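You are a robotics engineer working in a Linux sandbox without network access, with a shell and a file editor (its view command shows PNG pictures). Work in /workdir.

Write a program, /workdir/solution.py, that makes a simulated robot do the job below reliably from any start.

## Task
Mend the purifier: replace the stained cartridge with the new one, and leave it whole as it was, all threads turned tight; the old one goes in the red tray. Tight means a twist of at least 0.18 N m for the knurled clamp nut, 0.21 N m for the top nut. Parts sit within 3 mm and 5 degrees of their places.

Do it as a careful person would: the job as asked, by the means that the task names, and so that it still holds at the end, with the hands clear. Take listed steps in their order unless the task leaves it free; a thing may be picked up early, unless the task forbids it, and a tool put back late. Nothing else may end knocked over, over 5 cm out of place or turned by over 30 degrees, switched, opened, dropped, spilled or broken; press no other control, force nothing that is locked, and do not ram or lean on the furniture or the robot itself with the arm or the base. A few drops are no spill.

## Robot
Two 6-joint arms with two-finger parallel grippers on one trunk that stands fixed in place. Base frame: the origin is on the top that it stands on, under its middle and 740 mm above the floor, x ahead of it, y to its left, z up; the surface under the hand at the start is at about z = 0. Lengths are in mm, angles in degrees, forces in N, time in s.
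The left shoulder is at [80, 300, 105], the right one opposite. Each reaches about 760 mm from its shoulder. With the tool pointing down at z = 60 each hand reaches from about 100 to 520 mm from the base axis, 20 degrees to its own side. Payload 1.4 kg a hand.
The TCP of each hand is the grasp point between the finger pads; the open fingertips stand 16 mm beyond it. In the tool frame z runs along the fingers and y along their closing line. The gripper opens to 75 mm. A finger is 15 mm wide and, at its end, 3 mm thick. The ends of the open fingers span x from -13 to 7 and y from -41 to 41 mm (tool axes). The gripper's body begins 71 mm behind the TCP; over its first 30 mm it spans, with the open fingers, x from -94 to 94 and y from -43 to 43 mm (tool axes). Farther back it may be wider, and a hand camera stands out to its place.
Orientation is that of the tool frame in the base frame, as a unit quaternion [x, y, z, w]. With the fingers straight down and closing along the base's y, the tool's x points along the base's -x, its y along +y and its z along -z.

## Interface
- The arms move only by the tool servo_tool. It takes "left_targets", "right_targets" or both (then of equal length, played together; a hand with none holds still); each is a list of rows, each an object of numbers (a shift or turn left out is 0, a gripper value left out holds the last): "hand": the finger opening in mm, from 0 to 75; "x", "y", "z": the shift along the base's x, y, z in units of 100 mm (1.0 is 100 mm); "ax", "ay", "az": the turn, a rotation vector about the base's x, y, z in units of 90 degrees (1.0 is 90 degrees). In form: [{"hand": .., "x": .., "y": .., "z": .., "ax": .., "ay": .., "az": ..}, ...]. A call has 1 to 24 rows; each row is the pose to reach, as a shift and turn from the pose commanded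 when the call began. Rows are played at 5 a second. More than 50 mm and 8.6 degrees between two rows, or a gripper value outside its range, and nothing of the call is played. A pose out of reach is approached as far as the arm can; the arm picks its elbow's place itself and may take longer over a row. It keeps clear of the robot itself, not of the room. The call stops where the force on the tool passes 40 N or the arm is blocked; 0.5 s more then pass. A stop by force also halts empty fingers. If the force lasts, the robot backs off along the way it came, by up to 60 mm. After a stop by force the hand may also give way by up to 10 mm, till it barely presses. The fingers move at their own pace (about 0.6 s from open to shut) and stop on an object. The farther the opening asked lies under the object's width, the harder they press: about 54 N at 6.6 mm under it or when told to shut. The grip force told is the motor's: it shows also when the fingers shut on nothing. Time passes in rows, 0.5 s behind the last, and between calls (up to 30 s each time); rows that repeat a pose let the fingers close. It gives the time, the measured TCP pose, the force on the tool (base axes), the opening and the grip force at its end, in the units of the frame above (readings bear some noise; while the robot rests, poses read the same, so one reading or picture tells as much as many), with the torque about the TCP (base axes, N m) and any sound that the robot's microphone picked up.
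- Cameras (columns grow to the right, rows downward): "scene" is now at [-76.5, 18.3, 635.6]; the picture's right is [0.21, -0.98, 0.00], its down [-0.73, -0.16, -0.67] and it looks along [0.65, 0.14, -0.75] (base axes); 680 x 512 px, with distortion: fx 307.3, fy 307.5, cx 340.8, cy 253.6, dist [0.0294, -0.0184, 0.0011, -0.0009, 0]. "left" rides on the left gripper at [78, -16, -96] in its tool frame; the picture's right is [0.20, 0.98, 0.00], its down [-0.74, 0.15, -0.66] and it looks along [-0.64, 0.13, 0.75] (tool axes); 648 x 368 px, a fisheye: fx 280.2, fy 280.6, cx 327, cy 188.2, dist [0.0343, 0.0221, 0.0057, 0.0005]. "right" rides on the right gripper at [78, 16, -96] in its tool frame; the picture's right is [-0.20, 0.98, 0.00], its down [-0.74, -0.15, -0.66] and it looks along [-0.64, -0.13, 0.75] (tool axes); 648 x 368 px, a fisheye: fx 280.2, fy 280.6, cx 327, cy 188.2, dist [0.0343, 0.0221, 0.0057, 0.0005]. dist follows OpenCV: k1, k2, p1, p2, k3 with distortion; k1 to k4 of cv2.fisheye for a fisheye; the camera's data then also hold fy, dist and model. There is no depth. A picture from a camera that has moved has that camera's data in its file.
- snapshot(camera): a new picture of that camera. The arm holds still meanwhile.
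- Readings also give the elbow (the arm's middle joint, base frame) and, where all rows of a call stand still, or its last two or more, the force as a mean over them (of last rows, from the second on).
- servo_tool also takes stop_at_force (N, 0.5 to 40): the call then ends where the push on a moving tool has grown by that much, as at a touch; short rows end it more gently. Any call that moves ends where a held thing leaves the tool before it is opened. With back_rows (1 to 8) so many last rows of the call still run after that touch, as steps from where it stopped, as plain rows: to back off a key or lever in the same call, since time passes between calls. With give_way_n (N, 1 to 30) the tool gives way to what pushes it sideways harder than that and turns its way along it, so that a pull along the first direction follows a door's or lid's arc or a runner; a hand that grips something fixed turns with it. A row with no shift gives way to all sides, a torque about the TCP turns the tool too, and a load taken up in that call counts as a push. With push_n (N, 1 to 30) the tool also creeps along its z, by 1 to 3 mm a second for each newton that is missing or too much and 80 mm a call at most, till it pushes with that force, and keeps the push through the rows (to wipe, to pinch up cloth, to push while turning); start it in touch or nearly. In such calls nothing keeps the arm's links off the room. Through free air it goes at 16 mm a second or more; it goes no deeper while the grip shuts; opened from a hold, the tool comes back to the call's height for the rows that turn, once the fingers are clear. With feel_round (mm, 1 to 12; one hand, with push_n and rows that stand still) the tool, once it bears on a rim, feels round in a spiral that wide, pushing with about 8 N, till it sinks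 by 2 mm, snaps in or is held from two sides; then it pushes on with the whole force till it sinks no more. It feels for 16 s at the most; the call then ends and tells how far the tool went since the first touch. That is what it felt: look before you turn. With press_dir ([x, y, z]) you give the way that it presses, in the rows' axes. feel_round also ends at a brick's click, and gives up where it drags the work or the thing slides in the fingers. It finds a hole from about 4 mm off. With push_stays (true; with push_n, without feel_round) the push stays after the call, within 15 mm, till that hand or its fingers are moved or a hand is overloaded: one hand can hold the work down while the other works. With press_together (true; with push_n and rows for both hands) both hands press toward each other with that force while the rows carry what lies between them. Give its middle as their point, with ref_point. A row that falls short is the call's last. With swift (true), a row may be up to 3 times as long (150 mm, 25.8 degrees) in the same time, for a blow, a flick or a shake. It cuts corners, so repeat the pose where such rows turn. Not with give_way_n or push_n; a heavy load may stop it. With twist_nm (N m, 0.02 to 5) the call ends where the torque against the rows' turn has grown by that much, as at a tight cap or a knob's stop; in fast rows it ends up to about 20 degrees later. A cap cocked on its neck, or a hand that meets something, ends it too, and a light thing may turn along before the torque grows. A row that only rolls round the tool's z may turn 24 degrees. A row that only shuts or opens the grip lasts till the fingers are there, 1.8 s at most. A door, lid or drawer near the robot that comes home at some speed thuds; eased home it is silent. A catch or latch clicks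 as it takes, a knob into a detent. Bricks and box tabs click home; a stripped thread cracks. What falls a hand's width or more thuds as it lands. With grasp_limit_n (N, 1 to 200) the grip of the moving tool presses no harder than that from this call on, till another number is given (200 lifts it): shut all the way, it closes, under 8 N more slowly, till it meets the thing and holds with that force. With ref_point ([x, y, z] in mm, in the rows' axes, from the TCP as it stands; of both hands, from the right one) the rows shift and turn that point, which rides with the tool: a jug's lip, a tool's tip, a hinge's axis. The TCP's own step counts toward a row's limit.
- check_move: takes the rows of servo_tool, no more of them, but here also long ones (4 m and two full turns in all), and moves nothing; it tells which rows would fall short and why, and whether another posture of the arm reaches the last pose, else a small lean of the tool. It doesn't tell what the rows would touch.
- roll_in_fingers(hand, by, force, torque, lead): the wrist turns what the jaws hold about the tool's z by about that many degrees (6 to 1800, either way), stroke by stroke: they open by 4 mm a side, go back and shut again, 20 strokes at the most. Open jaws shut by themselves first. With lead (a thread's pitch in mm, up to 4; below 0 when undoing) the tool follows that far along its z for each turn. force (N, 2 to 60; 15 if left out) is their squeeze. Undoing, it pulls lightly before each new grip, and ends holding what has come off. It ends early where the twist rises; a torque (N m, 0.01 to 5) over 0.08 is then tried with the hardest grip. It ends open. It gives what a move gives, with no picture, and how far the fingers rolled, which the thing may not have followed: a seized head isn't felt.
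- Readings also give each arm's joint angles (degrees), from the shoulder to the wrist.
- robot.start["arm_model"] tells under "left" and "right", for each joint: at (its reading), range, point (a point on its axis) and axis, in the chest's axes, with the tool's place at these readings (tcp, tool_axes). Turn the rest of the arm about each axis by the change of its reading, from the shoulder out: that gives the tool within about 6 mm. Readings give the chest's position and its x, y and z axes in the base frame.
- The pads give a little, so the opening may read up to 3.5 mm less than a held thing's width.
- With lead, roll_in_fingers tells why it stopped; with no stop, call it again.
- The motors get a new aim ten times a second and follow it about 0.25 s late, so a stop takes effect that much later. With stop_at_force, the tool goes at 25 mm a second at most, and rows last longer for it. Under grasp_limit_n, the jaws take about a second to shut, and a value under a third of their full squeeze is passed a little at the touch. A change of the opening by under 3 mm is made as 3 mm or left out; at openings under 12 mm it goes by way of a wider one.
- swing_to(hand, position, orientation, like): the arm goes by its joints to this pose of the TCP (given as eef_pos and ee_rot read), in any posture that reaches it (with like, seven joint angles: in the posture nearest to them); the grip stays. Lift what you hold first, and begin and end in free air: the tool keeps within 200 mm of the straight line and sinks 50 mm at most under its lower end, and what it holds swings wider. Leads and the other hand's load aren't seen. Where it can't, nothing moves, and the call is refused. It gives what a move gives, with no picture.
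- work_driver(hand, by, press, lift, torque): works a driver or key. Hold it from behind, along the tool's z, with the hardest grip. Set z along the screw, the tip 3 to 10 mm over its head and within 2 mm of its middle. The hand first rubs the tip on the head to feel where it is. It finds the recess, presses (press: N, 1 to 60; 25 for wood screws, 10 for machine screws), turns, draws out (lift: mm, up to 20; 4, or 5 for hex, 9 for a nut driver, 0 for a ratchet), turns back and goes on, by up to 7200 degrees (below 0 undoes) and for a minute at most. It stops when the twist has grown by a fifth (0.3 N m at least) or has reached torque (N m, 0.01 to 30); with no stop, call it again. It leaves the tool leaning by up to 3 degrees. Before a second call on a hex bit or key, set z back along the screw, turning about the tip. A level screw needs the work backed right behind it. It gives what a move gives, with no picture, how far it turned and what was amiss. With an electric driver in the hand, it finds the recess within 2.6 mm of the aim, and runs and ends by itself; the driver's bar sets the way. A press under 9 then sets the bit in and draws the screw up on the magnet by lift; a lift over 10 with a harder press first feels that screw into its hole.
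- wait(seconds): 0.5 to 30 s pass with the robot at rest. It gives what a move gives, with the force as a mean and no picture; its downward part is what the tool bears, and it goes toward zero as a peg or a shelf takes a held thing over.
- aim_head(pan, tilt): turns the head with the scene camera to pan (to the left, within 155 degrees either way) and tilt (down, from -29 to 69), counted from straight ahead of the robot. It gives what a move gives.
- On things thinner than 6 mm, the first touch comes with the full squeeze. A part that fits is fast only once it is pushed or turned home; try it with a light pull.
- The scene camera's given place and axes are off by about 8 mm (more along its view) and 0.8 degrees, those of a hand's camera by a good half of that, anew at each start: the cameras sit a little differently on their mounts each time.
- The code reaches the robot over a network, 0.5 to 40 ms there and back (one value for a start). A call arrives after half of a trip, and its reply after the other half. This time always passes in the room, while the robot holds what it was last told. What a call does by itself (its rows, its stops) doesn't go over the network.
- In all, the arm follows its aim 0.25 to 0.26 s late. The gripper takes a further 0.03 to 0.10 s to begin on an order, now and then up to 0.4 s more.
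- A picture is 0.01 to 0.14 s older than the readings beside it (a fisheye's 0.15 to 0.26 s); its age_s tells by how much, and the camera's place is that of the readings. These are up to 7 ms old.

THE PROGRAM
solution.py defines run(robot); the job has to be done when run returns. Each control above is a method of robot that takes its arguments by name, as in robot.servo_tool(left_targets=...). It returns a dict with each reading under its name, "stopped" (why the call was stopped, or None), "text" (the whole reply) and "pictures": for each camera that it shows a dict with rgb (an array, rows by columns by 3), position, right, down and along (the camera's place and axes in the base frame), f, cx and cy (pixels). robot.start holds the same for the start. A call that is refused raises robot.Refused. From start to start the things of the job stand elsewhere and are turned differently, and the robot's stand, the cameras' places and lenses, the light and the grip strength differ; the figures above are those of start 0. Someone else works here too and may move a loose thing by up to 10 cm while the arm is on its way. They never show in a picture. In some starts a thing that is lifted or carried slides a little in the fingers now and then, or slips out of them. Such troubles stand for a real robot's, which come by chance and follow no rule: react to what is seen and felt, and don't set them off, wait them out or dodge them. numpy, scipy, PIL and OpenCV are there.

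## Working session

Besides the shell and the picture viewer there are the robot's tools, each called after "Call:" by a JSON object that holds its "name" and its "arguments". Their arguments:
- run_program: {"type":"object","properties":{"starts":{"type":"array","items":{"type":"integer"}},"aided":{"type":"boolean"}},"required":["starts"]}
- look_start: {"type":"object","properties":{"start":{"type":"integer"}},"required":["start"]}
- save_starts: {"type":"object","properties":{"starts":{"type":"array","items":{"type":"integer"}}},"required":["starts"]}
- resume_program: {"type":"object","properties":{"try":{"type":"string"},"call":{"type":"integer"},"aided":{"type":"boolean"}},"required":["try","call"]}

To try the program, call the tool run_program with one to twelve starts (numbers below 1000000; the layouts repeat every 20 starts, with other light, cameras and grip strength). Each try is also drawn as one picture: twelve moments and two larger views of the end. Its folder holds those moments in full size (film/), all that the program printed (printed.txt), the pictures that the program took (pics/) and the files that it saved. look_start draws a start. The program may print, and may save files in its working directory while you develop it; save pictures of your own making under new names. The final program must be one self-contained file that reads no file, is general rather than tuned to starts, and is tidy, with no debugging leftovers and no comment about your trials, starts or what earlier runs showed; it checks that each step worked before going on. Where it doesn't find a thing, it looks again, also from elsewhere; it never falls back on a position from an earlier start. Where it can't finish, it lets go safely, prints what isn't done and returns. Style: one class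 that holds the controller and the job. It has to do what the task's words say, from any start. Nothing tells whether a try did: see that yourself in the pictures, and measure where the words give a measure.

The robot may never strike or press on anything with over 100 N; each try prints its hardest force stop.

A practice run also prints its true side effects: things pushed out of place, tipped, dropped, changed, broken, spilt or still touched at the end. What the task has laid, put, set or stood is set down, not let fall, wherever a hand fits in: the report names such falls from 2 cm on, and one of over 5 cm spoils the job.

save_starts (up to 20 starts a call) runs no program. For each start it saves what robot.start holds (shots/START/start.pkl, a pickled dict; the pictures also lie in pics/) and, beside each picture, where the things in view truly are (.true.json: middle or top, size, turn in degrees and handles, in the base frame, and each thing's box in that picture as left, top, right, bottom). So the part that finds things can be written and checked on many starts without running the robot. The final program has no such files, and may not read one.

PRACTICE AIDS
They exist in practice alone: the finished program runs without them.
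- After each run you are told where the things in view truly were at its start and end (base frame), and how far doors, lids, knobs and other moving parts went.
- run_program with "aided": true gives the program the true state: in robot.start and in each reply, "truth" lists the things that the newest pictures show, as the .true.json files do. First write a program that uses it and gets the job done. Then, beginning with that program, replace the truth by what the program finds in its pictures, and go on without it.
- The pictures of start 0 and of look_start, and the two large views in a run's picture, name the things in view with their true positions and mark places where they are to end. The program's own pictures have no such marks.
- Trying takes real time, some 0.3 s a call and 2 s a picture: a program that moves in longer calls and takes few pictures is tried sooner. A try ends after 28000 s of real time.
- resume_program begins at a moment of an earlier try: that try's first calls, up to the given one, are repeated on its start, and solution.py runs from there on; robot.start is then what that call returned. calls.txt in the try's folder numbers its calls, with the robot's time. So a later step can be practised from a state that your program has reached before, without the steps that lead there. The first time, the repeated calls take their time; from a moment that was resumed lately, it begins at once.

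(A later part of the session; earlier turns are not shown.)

```bash
cd /workdir; cat src/f_class.py
```

```text
# ---------------------------------------------------------------- the job

class Mender:
    """Drives the robot through the job. A step that goes wrong raises RuntimeError and is tried again."""

    def __init__(self, robot):
        self.robot, self.reading = robot, dict(robot.start)
        self.arms = {hand: make_arm(robot.start, hand) for hand in HANDS}
        self.aims = {hand: self.read_pose(hand) for hand in HANDS}
        self.purifier = self.tray = self.board = self.leaflet = self.held = self.dropped = self.retried = None
        self.drift, self.spout_ends = np.zeros((3, 3)), list(SPOUTS)
        self.stack, self.above_seat = ["old cartridge", *ORDER[1:]], 0.0
        self.loose, self.fitted, self.tumbled, self.upside_down = {}, [], [], None
        self.missed, self.failed = [], []
        self.spots, self.margins = np.zeros((0, 3)), np.zeros(0)
        self.surveyed, self.mapped, self.confirmed, self.repeats = False, False, False, 0

    # ------------------------------------------------------------ moving

    def call(self, control, **arguments):
        reply = getattr(self.robot, control)(**arguments)
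        self.reading.update(reply)
        for hand, arm in self.arms.items():
            track_joints(arm, np.array(self.reading[hand + "_joint angles"])[JOINTS])
        return reply

    def read_pose(self, hand):
        result = pose(self.reading[hand + "_eef_pos"])
        result[:3, :3] = Rotation.from_quat(self.reading[hand + "_ee_rot"]).as_matrix()
        return result

    def opening(self, hand):
        return self.reading[hand + "_gripper_width"]

    def load_of(self, hand):
        return self.held if self.held and self.held.hand == hand else None

    def tool(self, hand):
        """Where the hand truly is, as far as known."""
        arm, read = self.arms[hand], self.read_pose(hand)
        return nudged(read, true_tool(arm, arm.joints).error, read[:3, 3])

    def play(self, hand, targets, openings=None, touching=False, **options):
        """Pass through these true poses, one a row; openings maps rows to finger openings. Tells what stopped it.

        A hand that is touching something is off its aim, so its rows count from the aim, not the reading."""
        arm, joints = self.arms[hand], self.arms[hand].joints
        aims = []
        for target in targets:
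            joints = solve_joints(arm, target, joints, margin=-3)
            if joints is None:
                raise RuntimeError(f"the {hand} hand can't reach")
            aims.append(nudged(target, -true_tool(arm, joints).error, target[:3, 3]))
        origin = self.aims[hand] if touching else self.read_pose(hand)
        for first in range(0, len(aims), 24):
            rows = []
            for index, aim in enumerate(aims[first:first + 24], first):
                change = np.r_[(aim[:3, 3] - origin[:3, 3]) / 100, turn_of(aim @ inv(origin)) / 90]
                rows.append(dict(zip(("x", "y", "z", "ax", "ay", "az"), change.tolist())))
                if openings and index in openings:
                    rows[-1]["hand"] = float(openings[index])
            reply = self.call("servo_tool", **{hand + "_targets": rows}, **options)
            short = "out of reach" in reply["text"] and norm(self.read_pose(hand)[:3, 3] - aim[:3, 3]) > 14
            stop = reply["stopped"] or ("it fell short" if short else "")
            origin = self.aims[hand] = self.read_pose(hand) if stop else aim
            self.check_hold(hand, stop)
            if stop:
                return stop
        return ""

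    def check_hold(self, hand, stop):
        held = self.load_of(hand)
        if held and ("left the tool" in stop or self.opening(hand) < PARTS[held.name].width - 5):
            self.held, self.dropped = None, Record(name=held.name, hand=hand, pose=self.tool(hand) @ held.grip)
            raise RuntimeError(f"the {held.name} slipped out of the fingers")

    def slide(self, hand, target, step=25.0, **options):
        """Go straight to the target by so many mm a row."""
        return self.play(hand, [*steps_between(self.tool(hand), target, step, 6), target], **options)

    def lift(self, hand, height):
        """Go straight up by this much, or as far as the arm reaches."""
        arm, tool = self.arms[hand], self.tool(hand)
        while height > 0 and solve_joints(arm, lifted(tool, height), arm.joints, margin=-1) is None:
            height -= 4
        return self.slide(hand, lifted(tool, max(height, 0)), 12)

    def settle(self, hand, target, tolerance=0.6):
        """Go straight to the target through free air, and make up for the arm's sag."""
        for _ in range(3):
            miss = inv(target) @ self.tool(hand)
            if norm(miss[:3, 3]) < tolerance and norm(turn_of(miss)) < tolerance:
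                break
            if self.slide(hand, target):
                raise RuntimeError(f"the {hand} hand was stopped")

    def trim(self, hand, axes=1):
        """Let the free hand's later aims make up for half of its present miss along and about these axes."""
        aim, read = self.aims[hand], self.read_pose(hand)
        miss = np.r_[read[:3, 3] - aim[:3, 3], turn_of(read @ inv(aim))]
        self.aims[hand] = nudged(aim, np.clip(miss, -2, 2) * axes / 2, aim[:3, 3])

    def set_fingers(self, hand, opening, **options):
        self.call("servo_tool", **{hand + "_targets": [{"hand": float(opening)}]}, **options)

    def obstacles(self, hand, ignored=()):
        """What this hand must keep clear of; ignored may name loose parts, the "stack" and the "tray"."""
        other = self.tool("right" if hand == "left" else "left")
        things = [(np.eye(4), MAST), (other, OTHER_HAND),
                  (pose(self.arms[hand].base), ARM_BASE)]
        things += [(placed, PARTS[name].solids) for name, placed in self.loose.items() if name not in ignored]
        if self.purifier is not None:
            radius = max((PARTS[name].radius for name in self.stack), default=0)
            top = max((PARTS[name].seat + PARTS[name].height for name in self.stack), default=30) + self.above_seat
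            tower = [] if "stack" in ignored else [cylinder(radius + 1, 0, top, None), cylinder(6, 0, ROD_TIP, None)]
            things.append((self.purifier, [FOOT, *(SPOUTS[end] for end in self.spout_ends), *tower]))
        if self.tray is not None and "tray" not in ignored:
            things.append((self.tray, TRAY_WALLS))
        if self.board is not None:
            things.append((self.board, BOARD))
        if self.leaflet is not None:
            things.append((self.leaflet, BEHIND_LEAFLET))
        return things

    def room(self, hand, tools, opening, ignored=(), load=None):
        """For each pose, the gap between the hand with its load and the things round it."""
        tips, rest = hand_spheres(self.arms[hand], opening)
        spheres = np.vstack([tips, rest])
        if load:
            points = moved(load.grip, np.vstack([solid.core[::6] for solid in PARTS[load.name].solids]))
            spheres = np.vstack([spheres, np.c_[points, np.zeros(len(points))]])
        above_table = [3 * (headroom(tool, rest) - 6) for tool in tools]
        return np.minimum(clearances(tools, spheres, self.obstacles(hand, ignored)), above_table)

    def waypoints(self, hand, tool, joints, height, draw_in):
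        """Joint angles that rise from this pose toward the height, and then perhaps draw the hand in."""
        arm, points = self.arms[hand], [joints]
        for rise in np.arange(20, height - tool[2, 3] + 20, 20):
            higher = solve_joints(arm, lifted(tool, rise), points[-1])
            if higher is None:
                break
            points = [joints, higher]
        if draw_in:
            outward = tool[:3, 3] * [1, 1, 0] - arm.base
            place = arm.base + unit(outward) * np.clip(norm(outward), 260, 330) + height * UP
            points.append(solve_joints(arm, hand_pose(place, bearing(outward), 38)))
        return [point for point in points if point is not None]

    def leave_rod(self, hand):
        """If the fingers or their load are round the rod, lift them straight off it."""
        for slack in (6, 6, 6, 9 if self.load_of(hand) else 25):
            tool = self.tool(hand)
            if self.purifier is None or norm(tool[:2, 3] - self.purifier[:2, 3]) > 35:
                return
            lowest = self.underside() if self.load_of(hand) else tool[2, 3] - 18
            rise = self.purifier_top() + 10 - lowest
            if rise < slack:
                return
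            if self.lift(hand, rise):
                break
        raise RuntimeError(f"the {hand} hand is caught on the rod")

    def purifier_top(self):
        return 152 + self.above_seat if "top nut" in self.stack else ROD_TIP

    def travel(self, hand, goal, opening=None):
        """Go to the goal by the lowest route that keeps clear of everything."""
        self.leave_rod(hand)
        arm, start = self.arms[hand], self.tool(hand)
        end = solve_joints(arm, goal, margin=0)
        if end is None:
            raise RuntimeError(f"the {hand} hand can't reach")
        load, routes = self.load_of(hand), []
        for height, draw_in in ROUTES[2 * (self.repeats % 3):]:
            route = self.waypoints(hand, start, arm.joints, height, draw_in)
            route += self.waypoints(hand, goal, end, height, draw_in)[::-1]
            tools = [start] + [tool for a, b in zip(route, route[1:]) for tool in joint_steps(arm, a, b, 15, 8)]
            gaps = self.room(hand, tools, max(opening or 0, self.opening(hand)), load=load)
            way = np.r_[0, np.cumsum([norm(b[:3, 3] - a[:3, 3]) for a, b in zip(tools, tools[1:])])]
            wanted = np.minimum(28, np.minimum(gaps[0] + 0.15 * way, gaps[-1] + 0.15 * (way[-1] - way)))
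            routes.append((np.min(gaps - wanted), route))
            if routes[-1][0] > -2:
                break
        _, route = max(routes, key=lambda option: option[0])
        tools = [tool for a, b in zip(route, route[1:]) for tool in joint_steps(arm, a, b, 25 if load else 40, 7.5)]
        if self.play(hand, [*tools, goal], None if opening is None else {0: opening}):
            raise RuntimeError(f"the {hand} hand was stopped on its way")
        self.settle(hand, goal, 3.0)
        if norm(self.tool(hand)[:3, 3] - goal[:3, 3]) > 8:
            raise RuntimeError(f"the {hand} hand fell short")

    def lookout(self, hand, azimuth=10.0, turn=0.0, reach=215.0):
        """A pose above everything from which the hand's camera overlooks the table."""
        arm = self.arms[hand]
        place = moved(pose(arm.base, [0, 0, arm.side * azimuth]), [reach, 0, 190])
        return hand_pose(place, arm.side * (azimuth + turn), 16 + (reach - 215) / 15)

    def rest(self, hand, azimuth=10.0):
        if norm(self.tool(hand)[:3, 3] - self.lookout(hand, azimuth)[:3, 3]) > 30:
            self.travel(hand, self.lookout(hand, azimuth), None if self.load_of(hand) else 75)

    # ------------------------------------------------------------ seeing

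    def look(self, camera):
        picture = self.call("snapshot", camera=camera)["pictures"][camera]
        if camera == "scene":
            return make_view(picture, given_pose(picture))
        tool = self.tool(camera)
        return make_view(picture, tool @ self.arms[camera].mount, tool, self.opening(camera))

    def calibrate(self, hand):
        """Find how the camera sits on the hand from where the fingers show in its picture."""
        arm, fits = self.arms[hand], []
        for opening in (75, 45, 60):
            self.set_fingers(hand, opening)
            view = self.look(hand)
            edges = finger_edges(view)
            prior = spread([2.5, 2.5, 6], 0.3, view.pose)
            fit = fit_edges(view, lambda *_: edges, view.tool, prior, view.pose[:3, 3], (24, 12, 12, 8, 5, 3, 2, 2))
            if fit.support > 0.7:
                fits.append(inv(fit.pose) @ view.pose)
        if not fits:
            raise RuntimeError(f"the {hand} camera doesn't show the fingers")
        change = np.mean([np.r_[fit[:3, 3] - arm.mount[:3, 3], turn_of(fit @ inv(arm.mount))] for fit in fits], 0)
        arm.mount = nudged(arm.mount, change, arm.mount[:3, 3])

    def purifier_solids(self):
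        """The solids of the purifier as it stands; a topmost part that is off its seat is left out."""
        names = self.stack[:-1] if self.above_seat else self.stack
        if "housing" in self.stack:
            return FRAME[:2] + FRAME[4:] + [solid for name in names[3:] for solid in seated(name)]
        return FRAME + [solid for name in names for solid in seated(name)]

    def screens(self, view, ignored=()):
        """The known things that may hide others in this view."""
        things = [(placed, PARTS[name].solids) for name, placed in self.loose.items() if name not in ignored]
        if self.purifier is not None and "stack" not in ignored:
            things.append((self.purifier, self.purifier_solids()))
        if self.above_seat and self.stack[-1] not in ignored:
            things.append((lifted(self.purifier, self.above_seat), seated(self.stack[-1])))
        if self.leaflet is not None:
            things.append((self.leaflet, LEAFLET))
        if self.held and self.held.name not in ignored:
            things.append((self.tool(self.held.hand) @ self.held.grip, PARTS[self.held.name].solids))
        return things

    def sight_purifier(self, hand, view):
        """Correct the arm's error, the view's pose and the purifier's drift by where the purifier shows.

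        Gives the number of edge points that agree, or 0 if it isn't made out, even some way off its place."""
        arm, foot = self.arms[hand], self.purifier[:3, 3]
        arm.doubt[-6:-3, -6:-3] += BACKLASH ** 2 * np.eye(3)
        slopes, drifts = true_tool(arm, arm.joints).slopes, np.eye(6)[:, [0, 1, 5]]
        drifts[:3, 2] = np.radians(np.cross(UP, view.tool[:3, 3] - foot))
        screens = [screen for screen in self.screens(view, ["stack"])
                   if norm(screen[0][:2, 3] - view.pose[:2, 3]) < norm(foot[:2] - view.pose[:2, 3]) + 60]
        for drift, support, count in ((self.drift, 0.5, 50), (self.drift + SHOVE, 0.65, 90)):
            prior = slopes @ arm.doubt @ slopes.T + drifts @ drift @ drifts.T
            reach = 60 if np.trace(prior[:3, :3]) > 40 else 16
            fit = fit_body(view, self.purifier_solids(), self.purifier, prior, screens, view.tool[:3, 3],
                           (reach, 12, 8, 5, 3, 2, 2))
            if fit.support >= support and fit.count >= (25 if fit.support > 0.7 and reach < 20 else count):
                break
        else:
            return 0
        correction, arm.doubt = share_of(fit, prior, -slopes, arm.doubt)
        (x, y, yaw), self.drift = share_of(fit, prior, drifts, drift)
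        arm.error += correction
        self.purifier = nudged(self.purifier, np.array([x, y, 0, 0, 0, yaw]), foot)
        view.tool = self.tool(hand)
        view.pose = view.tool @ arm.mount
        return fit.count

    def spot_on_rod(self, name, view):
        """Whether the view shows the part on top of the others on the rod; notes how far above its seat."""
        size, cover = PARTS[name], cover_map(view, self.screens(view, ["stack", name]))
        seat, found = self.purifier @ pose((size.seat + size.height / 2) * UP), []
        for height in (0, *np.subtract(size.ledges, size.seat)):
            fit = fit_body(view, size.solids, lifted(seat, height), spread([1, 1, 3], 1), [(self.purifier, FRAME)])
            likeness = resemblance(view, size.solids, fit.pose, cover)
            found.append((fit.support * (0.3 + 0.7 * likeness), fit.pose[2, 3] - seat[2, 3]))
        score, height = max(found)
        if score > 0.3:
            self.above_seat = height if size.lead or abs(height) > 2 else 0.0
        return score > 0.3

    def measure_grip(self, view):
        """Find how the held part now sits in the fingers: it may have slid down or swung."""
        held, pivot = self.held, moved(view.tool, GRIP_POINT)

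        def fitted(slid, swing, doubt, reach):
            start = nudged(view.tool @ held.grip, np.r_[-slid * UP, swing * view.tool[:3, 1]], pivot)
            prior = spread([4, 1, 4], [1, doubt, 1], view.tool)
            return fit_body(view, PARTS[held.name].solids, start, prior, (), pivot, (reach, 6, 6, 4, 3, 2, 2))

        best = fitted(0, 0, 1.5, 6)
        needed = 1.25 * best.count
        for swing, slid in product((0, -14, 14, -28, 28), (0, 7, 14, 21, -7)):
            if best.support > 0.8:
                break
            fit = fitted(slid, swing, 6 if swing else 2.5, 12)
            if fit.support > 0.62 and fit.count > needed:
                best, needed = fit, fit.count
        if best.support > 0.4:
            held.grip = inv(view.tool) @ pose(HELD_DEPTH * unit(best.pose[:3, 3] - view.pose[:3, 3])) @ best.pose
        return best.support

    def over_table(self, point):
        """Whether a thing could be here: not off the table, in the robot or behind the leaflet."""
        point = point * [1, 1, 0]
        posts = [np.zeros(3), *(arm.base for arm in self.arms.values())]
        if not (-120 < point[0] < 660 and abs(point[1]) < 700) or norm(posts - point, axis=1).min() < 55:
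            return False
        return self.leaflet is None or BEHIND_LEAFLET[0].distance(moved(inv(self.leaflet), point)) > -10

    def off_foot(self, point):
        """How far the point is beside the purifier's foot; negative if it is over it."""
        return FOOT.distance(moved(inv(self.purifier), [*point[:2], 11]))

    def floors(self, name=None):
        """What things may rest on: the table; for a part also the foot, and for a small one the stack."""
        floors = [Record(height=2, bears=self.over_table)]
        if name:
            floors.append(Record(height=23, bears=lambda point: self.off_foot(point) < 5))
        if name and self.stack and PARTS[name].height < 20:
            top = PARTS[self.stack[-1]]
            floors.append(Record(height=top.seat + top.height + 3,
                                 bears=lambda point: norm(point[:2] - self.purifier[:2, 3]) < top.radius + 5))
        return floors

    def part_fits(self, name, view):
        """The poses that a loose part may have in this view, each with its score."""
        size, last = PARTS[name], self.loose.get(name)
        fits = find_body(view, size.solids, stances_of(name), self.floors(name), self.screens(view, [name]), last, True)
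        for fit in fits:
            reversed_ends = last is not None and fit.pose[:3, 2] @ last[:3, 2] < 0
            fit.pose = at_rest(fit.pose @ pose(turn=[180 * reversed_ends, 0, 0]), abs(fit.pose[2, 2]) > 0.1)
            if last is not None and norm(fit.pose[:3, 3] - last[:3, 3]) < 12 and tilt_of(inv(last) @ fit.pose) < 45:
                fit.score += 0.15
            elif size.height < 2 * size.radius and tilt_of(fit.pose) > 45:
                fit.score *= 0.8
        fits = [fit for fit in fits if fit.support > 0.55 and fit.score > 0.45]
        return [fit for fit in fits if not any(
            rival.support > fit.support + 0.1 and norm(rival.pose[:3, 3] - fit.pose[:3, 3]) < 25 for rival in fits)]

    def spot_part(self, name, view, least=0.0):
        """Look for a loose part in this view and note where it is; least is the lowest score that counts."""
        fits = [fit for fit in self.part_fits(name, view) if fit.score > least]
        if fits:
            self.loose[name] = max(fits, key=lambda fit: fit.score).pose
        return bool(fits)

    def find_flat(self, solids, view, last=None):
        """The pose of a thing that stands flat on the table, or None."""
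        fits = find_body(view, solids, FLAT_STANCES, self.floors(), self.screens(view), last)
        if not fits or fits[0].score < 0.55:
            return None
        return pose(fits[0].pose[:3, 3] * [1, 1, 0], [0, 0, bearing(fits[0].pose[:3, 0])])

    def spot_tray(self, view):
        found = self.find_flat(TRAY, view, self.tray)
        self.tray = self.tray if found is None else found
        return found is not None

    def spot_purifier(self, view):
        solids = [solid for name in self.stack[3:] for solid in seated(name)][::-1] + [FOOT]
        if "top nut" not in self.stack:
            solids = self.purifier_solids()
        fits = find_body(view, solids, FLAT_STANCES, self.floors())
        if not fits or fits[0].score < 0.55:
            return False
        self.purifier = pose(fits[0].pose[:3, 3] * [1, 1, 0], [0, 0, bearing(fits[0].pose[:3, 0])])
        self.spout_ends = list(SPOUTS)
        return True

    def spot_spout(self, view):
        """If one of the two corners of the foot shows plain, the spout is on the other one."""
        for end in SPOUTS:
            patch = moved(self.purifier, SPOUT_FOOT * [end, end, 1])
            grey = sampled(view.image, pixels(view, patch)).mean(1)
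            if unhidden(view, patch, self.screens(view)).all() and grey.std() < 0.045 * grey.mean():
                self.spout_ends = [-end]

    def viewpoints(self):
        """Views of the table from one place after another."""
        free = [hand for hand in HANDS if not self.load_of(hand)]
        for hand in free:
            self.rest(hand)
        yield from (self.look(camera) for camera in ("scene", *free))
        for pan in (25, -25, 0):
            self.call("aim_head", pan=pan, tilt=52)
            yield self.look("scene")
        for azimuth, turn in ((-25, 0), (-50, -30), (-30, 45), (35, 15), (10, -60)):
            for hand in free:
                lookout = self.lookout(hand, azimuth, turn)
                if solve_joints(self.arms[hand], lookout) is None:
                    continue
                self.travel(hand, lookout, 75)
                view = self.look(hand)
                if self.purifier is not None:
                    self.sight_purifier(hand, view)
                yield view
                self.rest(hand)

    def seek(self, name, spot):
        if not any(spot(view) for view in self.viewpoints()):
            raise RuntimeError(f"the {name} is nowhere to be seen")

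    def misses_at(self, placed):
        return sum(norm(placed[:2, 3] - place[:2]) < 30 for place in self.missed)

    def seek_part(self, name):
        """Look for a part all over the table, with less trust in the places where it has been missed."""
        found = []
        for view in self.viewpoints():
            found += [(fit.score - 0.2 * self.misses_at(fit.pose), fit.pose) for fit in self.part_fits(name, view)]
            if any(score > 0.6 for score, _ in found):
                break
        if not found:
            raise RuntimeError(f"the {name} is nowhere to be seen")
        self.loose[name] = max(found, key=lambda option: option[0])[1]

    def seek_purifier(self, hand):
        """Look for the purifier when it isn't made out. If it hasn't moved, the next try may do without that sight."""
        before = self.purifier
        self.seek("purifier", self.spot_purifier)
        self.drift = SHOVE
        self.face_purifier(hand)
        self.confirmed = norm(self.purifier[:3, 3] - before[:3, 3]) < 12
        raise RuntimeError("the purifier was not made out where it was expected")

    def map_table(self):
        """Look over the table from above: where the things are, and the spots where it is bare."""
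        for hand in HANDS:
            self.rest(hand)
        self.call("aim_head", pan=0, tilt=52)
        view = self.look("scene")
        if (leaflet := find_leaflet(view)) is not None:
            self.leaflet = leaflet
        for name in self.loose if self.surveyed else ["new cartridge"]:
            self.spot_part(name, view, 0.6)
        if (board := self.find_flat(BOARD, view, self.board)) is not None:
            self.board = board
        self.spot_tray(view)
        grid = np.stack([*np.mgrid[60:561:10, -540:541:10], np.zeros((51, 109))], -1)
        bare = cv2.medianBlur(bare_table(view, grid)[0].astype(np.uint8), 3)
        margins = 10 * cv2.distanceTransform(np.pad(bare, 1), cv2.DIST_L2, 5)[1:-1:2, 1:-1:2]
        self.spots, self.margins, self.mapped = grid[::2, ::2].reshape(-1, 3), margins.ravel(), True

    def survey(self):
        """Calibrate the hands and find the things of the job."""
        self.call("aim_head", pan=0, tilt=52)
        for hand in HANDS:
            if self.tool(hand)[2, 3] < 150:
                self.slide(hand, pose([-70, 0, 25]) @ self.tool(hand), 35)
            self.travel(hand, self.lookout(hand))
            self.calibrate(hand)
        self.seek("purifier", self.spot_purifier)
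        self.map_table()
        if self.tray is None:
            self.seek("red tray", self.spot_tray)
        if "new cartridge" not in self.loose:
            self.seek_part("new cartridge")
        for hand in HANDS:
            self.face_purifier(hand)
            self.rest(hand)
        self.surveyed = True

    def face_purifier(self, hand):
        """Take this hand's bearings on the purifier from a safe distance."""
        arm = self.arms[hand]
        toward = self.purifier[:3, 3] - arm.base
        for turn, back in ((0, 110), (20, 110), (-20, 60)):
            reach = np.clip(norm(toward) - back, 215, 330)
            self.travel(hand, self.lookout(hand, arm.side * bearing(toward), turn, reach))
            view = self.look(hand)
            if self.sight_purifier(hand, view):
                return self.spot_spout(view)
        raise RuntimeError(f"the {hand} camera doesn't make out the purifier")
```

```bash
cd /workdir; cat src/g_handle.py
```

```text
    # ------------------------------------------------------------ planning

    def on_rod(self, name):
        """A place: where the part's middle is, how far it is lifted from there, and what it may be near."""
        size = PARTS[name]
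        return Record(middle=self.purifier[:3, 3] + (size.seat + size.height / 2) * UP,
                      rise=ROD_TIP + 14 - size.seat, ignored=["stack", name], turning=size.lead > 0)

    def on_table(self, name, middle):
        return Record(middle=middle, rise=PARTS[name].grip + 32, ignored=[name], turning=False)

    def in_tray(self, name):
        return Record(middle=self.tray[:3, 3] + (TRAY_FLOOR + PARTS[name].height / 2) * UP,
                      rise=55, ignored=["tray", name], turning=False)

    def swing(self, hand, name, grip, middle, heading):
        """The headings between which the hand can turn a nut here."""
        arm, ends = self.arms[hand], []
        for sense in (-1, 1):
            joints, reached = None, heading
            for trial in heading + sense * np.arange(0, 81, 8):
                tool = holding_upright(grip, middle + 10 * UP, trial)
                joints = solve_joints(arm, tool, joints, margin=4)
                if joints is None or self.room(hand, [lifted(tool, -10)], 45, ["stack", name])[0] < 10:
                    break
                reached = trial
            ends.append(reached)
        return ends

    def has_failed(self, hand, tool):
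        """Whether the hand has lately been kept from getting to about this pose."""
        return any(plan.hand == hand and norm(plan.tool[:3, 3] - tool[:3, 3]) < 25
                   and norm(turn_of(inv(plan.tool) @ tool)) < 40 for plan in self.failed)

    def plan_place(self, hand, name, grip, place):
        """The best heading for having the part upright at the place: the tool's pose and a cost, or None."""
        arm, best = self.arms[hand], None
        outward = place.middle * [1, 1, 0] - arm.base
        favoured = bearing(outward) + (0, 40, -40)[self.repeats % 3]
        for offset in sorted(range(-165, 181, 15), key=abs) if norm(outward) < 620 else []:
            if best and best.cost < abs(offset) / 10:
                break
            tool = holding_upright(grip, place.middle, favoured + offset)
            if moved(tool, [0, 0, 100])[:2] @ unit(outward)[:2] < tool[:2, 3] @ unit(outward)[:2] - 45:
                continue
            joints = solve_joints(arm, tool, margin=4)
            if joints is None or self.has_failed(hand, tool):
                continue
            if solve_joints(arm, lifted(tool, place.rise), joints) is None:
                continue
            tools = [lifted(tool, rise) for rise in np.linspace(0, place.rise, 4)]
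            gap = self.room(hand, tools, wide_for(name), place.ignored).min()
            cost = abs(offset) / 10 + max(0, 30 - gap) ** 2 / 40
            if gap > 3 and (not best or cost < best.cost):
                best = Record(hand=hand, grip=grip, tool=tool, cost=cost)
        if best:
            best.cost += max(0, norm(outward) - 330) / 25
        if best and place.turning:
            first, last = self.swing(hand, name, grip, place.middle, heading_of(best.tool))
            best.cost += 2000 / (last - first + 1) - 12
        return best

    def plan_carry(self, name, *places, pitches=(20, 26, 32, 38, 44, 14)):
        """The hand, grip and tool pose at the first place that suit all the places best, or None."""
        options = []
        for hand in HANDS:
            for pitch in pitches:
                plans, cost = [], abs(pitch - pitches[0]) / 3
                for place in places:
                    if all(plans) and all(cost < option[0] for option in options):
                        plans.append(self.plan_place(hand, name, grip_of(name, pitch), place))
                        cost += plans[-1].cost if plans[-1] else np.inf
                if len(plans) == len(places) and all(plans):
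                    options.append((cost, plans[0]))
        return min(options, key=lambda option: option[0])[1] if options else None

    def grip_cost(self, hand, name, tool, opening, least=3):
        """What speaks against lowering the tool to here, at a loose part; infinite if it can't be done."""
        arm = self.arms[hand]
        joints = solve_joints(arm, tool, margin=4)
        if joints is None or self.has_failed(hand, tool) or solve_joints(arm, lifted(tool, 70), joints) is None:
            return np.inf
        gap = self.room(hand, [lifted(tool, rise) for rise in (0, 25, 50)], opening, [name]).min()
        strain = np.abs(joints[4:] - [90, 0]).sum() / 30 + max(0, norm(tool[:2, 3] - arm.base[:2]) - 420) / 8
        return max(0, 30 - gap) ** 2 / 40 + strain if gap > least else np.inf

    def crowding(self, hand, name, spots):
        """How cramped each spot of the table is for the part, how awkward for the hand, and the gap round it."""
        gaps = clearances([pose(spot + 15 * UP) for spot in spots], np.zeros((1, 4)), self.obstacles(hand, [name]))
        awkward = np.maximum(0, np.abs(norm(spots - self.arms[hand].base, axis=1) - 310) - 40) / 8
        return np.maximum(0, 100 + PARTS[name].radius - gaps) / 6, awkward, gaps

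    def plan_parking(self, hand, name, grip, fetcher, lying):
        """A bare spot of the table for the part, clear of everything and handy for the hand that fetches it."""
        size, spots, grip = PARTS[name], self.spots, stand_in(self.arms[hand], name, grip, lying)
        cramped, awkward, gaps = self.crowding(hand, name, spots)
        costs = cramped + awkward + (fetcher != hand) * self.crowding(fetcher, name, spots)[1]
        costs += np.maximum(0, 55 - self.margins) / 2 + norm(spots - self.purifier[:3, 3], axis=1) / 70
        usable = np.minimum(gaps - 10, self.margins) > size.radius + 15
        usable &= np.abs(norm(spots - self.arms[hand].base, axis=1) - 340) < 160
        best, least = None, np.inf
        for index in [k for k in np.argsort(costs) if usable[k]][:120]:
            if least < costs[index] + 2:
                break
            place = self.on_table(name, spots[index] + size.height / 2 * UP)
            plan = self.plan_place(hand, name, grip, place)
            if plan and lying:
                later = hand_pose(spots[index] + (size.radius + 2) * UP, heading_of(plan.tool), 38)
                plan.cost += self.grip_cost(hand, name, later, wide_for(name))
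            if plan and plan.cost + costs[index] < least:
                least = plan.cost + costs[index]
                best = Record(place=place, tool=plan.tool, cost=least)
        return best

    def plan_standing(self, name, fetcher, pitches, lying):
        """A grip on a lying part from which a quarter turn about the closing line stands it up, or None.

        With lying, the part is only to be moved to where there is room for that."""
        size, placed, options = PARTS[name], self.loose[name], []
        for hand, turn, pitch in product(HANDS, (180,) if name == self.upside_down else (180, 0), pitches):
            gripped = placed @ pose(turn=[0, turn, 0])
            point = moved(gripped, (size.height / 2 - size.grip) * UP) + 2 * UP
            tool = hand_pose(point, bearing(-pitch * gripped[:3, 2]), pitch)
            grip, cost = inv(tool) @ gripped, self.grip_cost(hand, name, tool, wide_for(name))
            if cost < np.inf and (parking := self.plan_parking(hand, name, grip, fetcher, lying)):
                options.append(Record(hand=hand, grip=grip, tool=tool, lying=lying, cost=cost + parking.cost))
        return min(options, key=lambda option: option.cost, default=None)

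    def push_ways(self, name):
        """The ways in which a loose part has room to be pushed; those to the best places first."""
        placed, obstacles = self.loose[name], self.obstacles("left", [name]) + self.obstacles("right", [name])
        count = 4 if tilt_of(placed) > 45 else 12
        ways = moved(pose(turn=[0, 0, bearing(placed[:3, 2])]), circle(1, 0, count))
        ends = placed[:3, 3] * [1, 1, 0] + PUSH * ways
        costs = np.min([sum(self.crowding(hand, name, ends)[:2]) for hand in HANDS], 0)
        costs += [10 * self.misses_at(pose(end)) for end in ends]
        for way in ways[np.argsort(costs)]:
            path = [pose(length * way) @ placed for length in np.linspace(0, PUSH, 5)]
            gaps = clearances(path, np.pad(skin_of(name), [(0, 0), (0, 1)]), obstacles)
            if gaps.min() > min(gaps[0], 5) - 4:
                yield way

    def plan_push(self, name, least):
        """How the shut fingers can get behind a loose part, as low as may be, and push it; or None."""
        placed, heights = self.loose[name], moved(self.loose[name], skin_of(name))[:, 2]
        levels = np.arange(heights.min() + 11, min(heights.min() + 50, heights.max() + 1), 6)
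        for way, height in product(self.push_ways(name), levels):
            options = []
            for hand, heading, pitch in product(HANDS, range(0, 360, 30), (20, 38, 0, -25)):
                tool = hand_pose([*placed[:2, 3], height], heading, pitch)
                if solve_joints(self.arms[hand], tool) is not None:
                    tool = backed_off(self.arms[hand], tool, way, (placed, PARTS[name].solids))
                    path = [pose(length * way) @ tool for length in (0, PUSH / 2, PUSH + 7)]
                    cost = sum(self.grip_cost(hand, name, step, 0, least) for step in path)
                    options += [Record(hand=hand, tool=tool, way=way, cost=cost)] if cost < np.inf else []
            if options:
                return min(options, key=lambda option: option.cost)
        return None

    # ------------------------------------------------------------ taking and setting down

    def begin(self, plan, rise, opening):
        """Bring the planned hand above its part; the other one makes way."""
        across = plan.tool[1, 3] * self.arms[plan.hand].side < -60
        self.rest("right" if plan.hand == "left" else "left", 35 if across else 10)
        self.travel(plan.hand, lifted(plan.tool, rise), opening)

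    def shut(self, hand, name, grip, rise):
        """Grip the part and tell whether it is held; fingers that miss it are opened and lifted clear."""
        self.set_fingers(hand, 0)
        self.held = Record(name=name, hand=hand, grip=grip)
        if abs(self.opening(hand) - PARTS[name].width) > 4:
            self.let_go(rise)
        return self.held is not None

    def let_go(self, rise):
        """Open the fingers and lift them clear."""
        hand, name, self.held = self.held.hand, self.held.name, None
        self.set_fingers(hand, wide_for(name))
        self.lift(hand, rise)

    def miss(self, name):
        """The part is not to be had where it was thought to be: look for it again."""
        self.missed.append(self.loose[name][:3, 3])
        self.seek_part(name)

    def check_free(self, name):
        """A part that stands round the rod is not loose: it belongs to the stack."""
        size, placed = PARTS[name], self.loose[name]
        if norm(placed[:2, 3] - self.purifier[:2, 3]) < 9 and tilt_of(placed) < 45:
            self.stack.append(name)
            self.above_seat = max(self.loose.pop(name)[2, 3] - size.height / 2 - size.seat, 0.1)
            raise RuntimeError(f"the {name} is still on the rod")

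    def close_in(self, name, plan, opening):
        """Bring the hand down to a loose part, looking on the way. False if it has to be planned anew."""
        hand, planned, rise = plan.hand, self.loose[name], PARTS[name].grip + 32
        self.begin(plan, rise, opening)
        for height, allowed in ((rise, 30), (0, 7)):
            before, view = self.loose[name], self.look(hand)
            if self.off_foot(before[:3, 3]) < 0:
                self.sight_purifier(hand, view)
            if not self.spot_part(name, view) and height and not self.misses_at(before):
                self.miss(name)
                return False
            self.check_free(name)
            change, target = inv(before) @ self.loose[name], self.loose[name] @ inv(planned) @ plan.tool
            blocked = height and self.room(hand, [target], opening, [name])[0] < -4
            if blocked or norm(change[:3, 3]) > allowed or tilt_of(change) > 15:
                self.lift(hand, rise - height)
                return False
            if height:
                self.settle(hand, lifted(target, height), 2.0)
            self.settle(hand, target, 2.0 if height else 0.8)
        return True

    def approach(self, name, plan, opening):
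        """Close in on a loose part; a plan that the hand is kept from following is not made again."""
        try:
            return self.close_in(name, plan, opening)
        except RuntimeError:
            self.failed.append(plan)
            raise

    def take(self, name, plan):
        """Grip a loose part and lift it. False if it has to be planned anew."""
        hand, rise = plan.hand, PARTS[name].grip + 32
        if not self.approach(name, plan, wide_for(name)):
            return False
        if not self.shut(hand, name, plan.grip, rise):
            self.miss(name)
            return False
        del self.loose[name]
        self.missed, self.failed = [], []
        self.lift(hand, rise)
        self.measure_grip(self.look(hand))
        return True

    def push(self, name):
        """Push a loose part that can't be gripped to where it has more room, and see where it comes to rest."""
        plan = self.plan_push(name, 3) or self.plan_push(name, -2)
        if plan is None:
            self.miss(name)
        elif self.approach(name, plan, 0):
            hand, start = plan.hand, self.tool(plan.hand)
            self.play(hand, [pose(length * plan.way) @ start for length in (*range(4, PUSH + 8, 4), PUSH - 8)])
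            self.missed.append(self.loose[name][:3, 3])
            self.loose[name] = pose(PUSH * plan.way) @ self.loose[name]
            self.lift(hand, 70)
            if not self.spot_part(name, self.look(hand)):
                self.seek_part(name)

    def press_down(self, hand, target, deepest):
        """Sink to the target and on till the hand stops following; how far above the target it bears."""
        for depth in np.arange(2, deepest + 1, 4):
            self.slide(hand, lifted(target, -depth), 4, touching=depth > 2)
            height = self.tool(hand)[2, 3] - target[2, 3]
            if height + depth > 2.5:
                return height
        return -np.inf

    def set_down(self, place, heading, lying=False):
        """Set the held part on the place, which it is already above, and let go."""
        hand, name = self.held.hand, self.held.name
        target = holding_upright(stand_in(self.arms[hand], name, self.held.grip, lying), place.middle, heading)
        self.settle(hand, lifted(target, 7), 1.5)
        if not -9 < self.press_down(hand, target, 12) < 9:
            self.lift(hand, place.rise)
            return False
        self.loose[name] = at_rest(self.tool(hand) @ self.held.grip)
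        self.let_go(place.rise)
        return True

    def park(self, fetcher=None, lying=False):
        """Stand or lay the held part on a bare spot of the table."""
        hand, name = self.held.hand, self.held.name
        for attempt in range(8):
            grip = self.held.grip
            plan = self.plan_parking(hand, name, grip, fetcher or hand, lying)
            plan = plan or self.plan_parking(hand, name, grip, fetcher or hand, lying := not lying)
            if plan is None:
                break
            self.travel(hand, lifted(plan.tool, plan.place.rise))
            view, spot = self.look(hand), plan.place.middle * [1, 1, 0]
            self.measure_grip(view)
            if attempt < 3 and tilt_of(inv(grip) @ self.held.grip) > 6:
                continue
            patch = spot + np.vstack([circle(radius, 0, 24) for radius in (10, 25, 40)])
            bare, seen = bare_table(view, patch, self.screens(view))
            if attempt > 4 or bare.sum() >= 0.85 * seen.sum() - 2:
                if self.set_down(plan.place, heading_of(plan.tool), lying):
                    return
            self.margins = np.minimum(self.margins, norm(self.spots - spot, axis=1) - 20)
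        raise RuntimeError(f"there is no room to set the {name} down")

    def hand_for(self, name, place):
        plan = self.plan_carry(name, place)
        if plan is None:
            raise RuntimeError(f"no hand can take the {name} to its place")
        return plan.hand

    def astray(self, name):
        """Whether a loose part lies on its side, or stands on or against the purifier."""
        return tilt_of(self.loose[name]) > 45 or self.off_foot(self.loose[name][:3, 3]) < PARTS[name].radius + 5

    def stand_up(self, name, destination):
        """Get a loose part to stand free; one that is upside down is laid down and stood on its other end."""
        for _ in range(10):
            if not self.astray(name) and name != self.upside_down:
                return
            self.check_free(name)
            source, fetcher = self.on_table(name, self.loose[name][:3, 3]), self.hand_for(name, destination)
            lying = tilt_of(self.loose[name]) > 45
            laying = name == self.upside_down and not lying
            if lying:
                plan = self.plan_standing(name, fetcher, (38, 44, -40, -46), False)
                plan = plan or self.plan_standing(name, fetcher, (20, 5, -20), True)
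            else:
                plan = self.plan_carry(name, source, pitches=(48, 38, 32) if laying else ANY_PITCH)
            if plan is None:
                self.push(name)
            elif self.take(name, plan):
                self.upside_down = name if laying else None
                self.park(fetcher, plan.lying if lying else laying)
        raise RuntimeError(f"the {name} could not be stood up")

    def pick_up(self, name, destination):
        """Get a loose part upright into a hand that can take it to the destination."""
        for _ in range(8):
            self.stand_up(name, destination)
            source = self.on_table(name, self.loose[name][:3, 3])
            direct = self.plan_carry(name, source, destination)
            plan = direct or self.plan_carry(name, source, pitches=ANY_PITCH)
            if plan is None:
                self.push(name)
            elif self.take(name, plan):
                if direct:
                    return
                self.park(self.hand_for(name, destination))
        raise RuntimeError(f"the {name} could not be picked up")

    def discard(self):
        """Stand the held part in the red tray, or park it for a hand that can."""
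        hand, name = self.held.hand, self.held.name
        for _ in range(4):
            place = self.in_tray(name)
            plan = self.plan_place(hand, name, self.held.grip, place)
            if plan is None:
                return self.park(self.hand_for(name, place))
            self.travel(hand, lifted(plan.tool, place.rise))
            view = self.look(hand)
            self.measure_grip(view)
            if not self.spot_tray(view):
                self.seek("red tray", self.spot_tray)
            elif norm(self.in_tray(name).middle - place.middle) < 25:
                if self.set_down(self.in_tray(name), heading_of(plan.tool)):
                    return self.spot_part(name, self.look(hand)) or self.seek_part(name)
        raise RuntimeError(f"the {name} could not be set in the tray")
```

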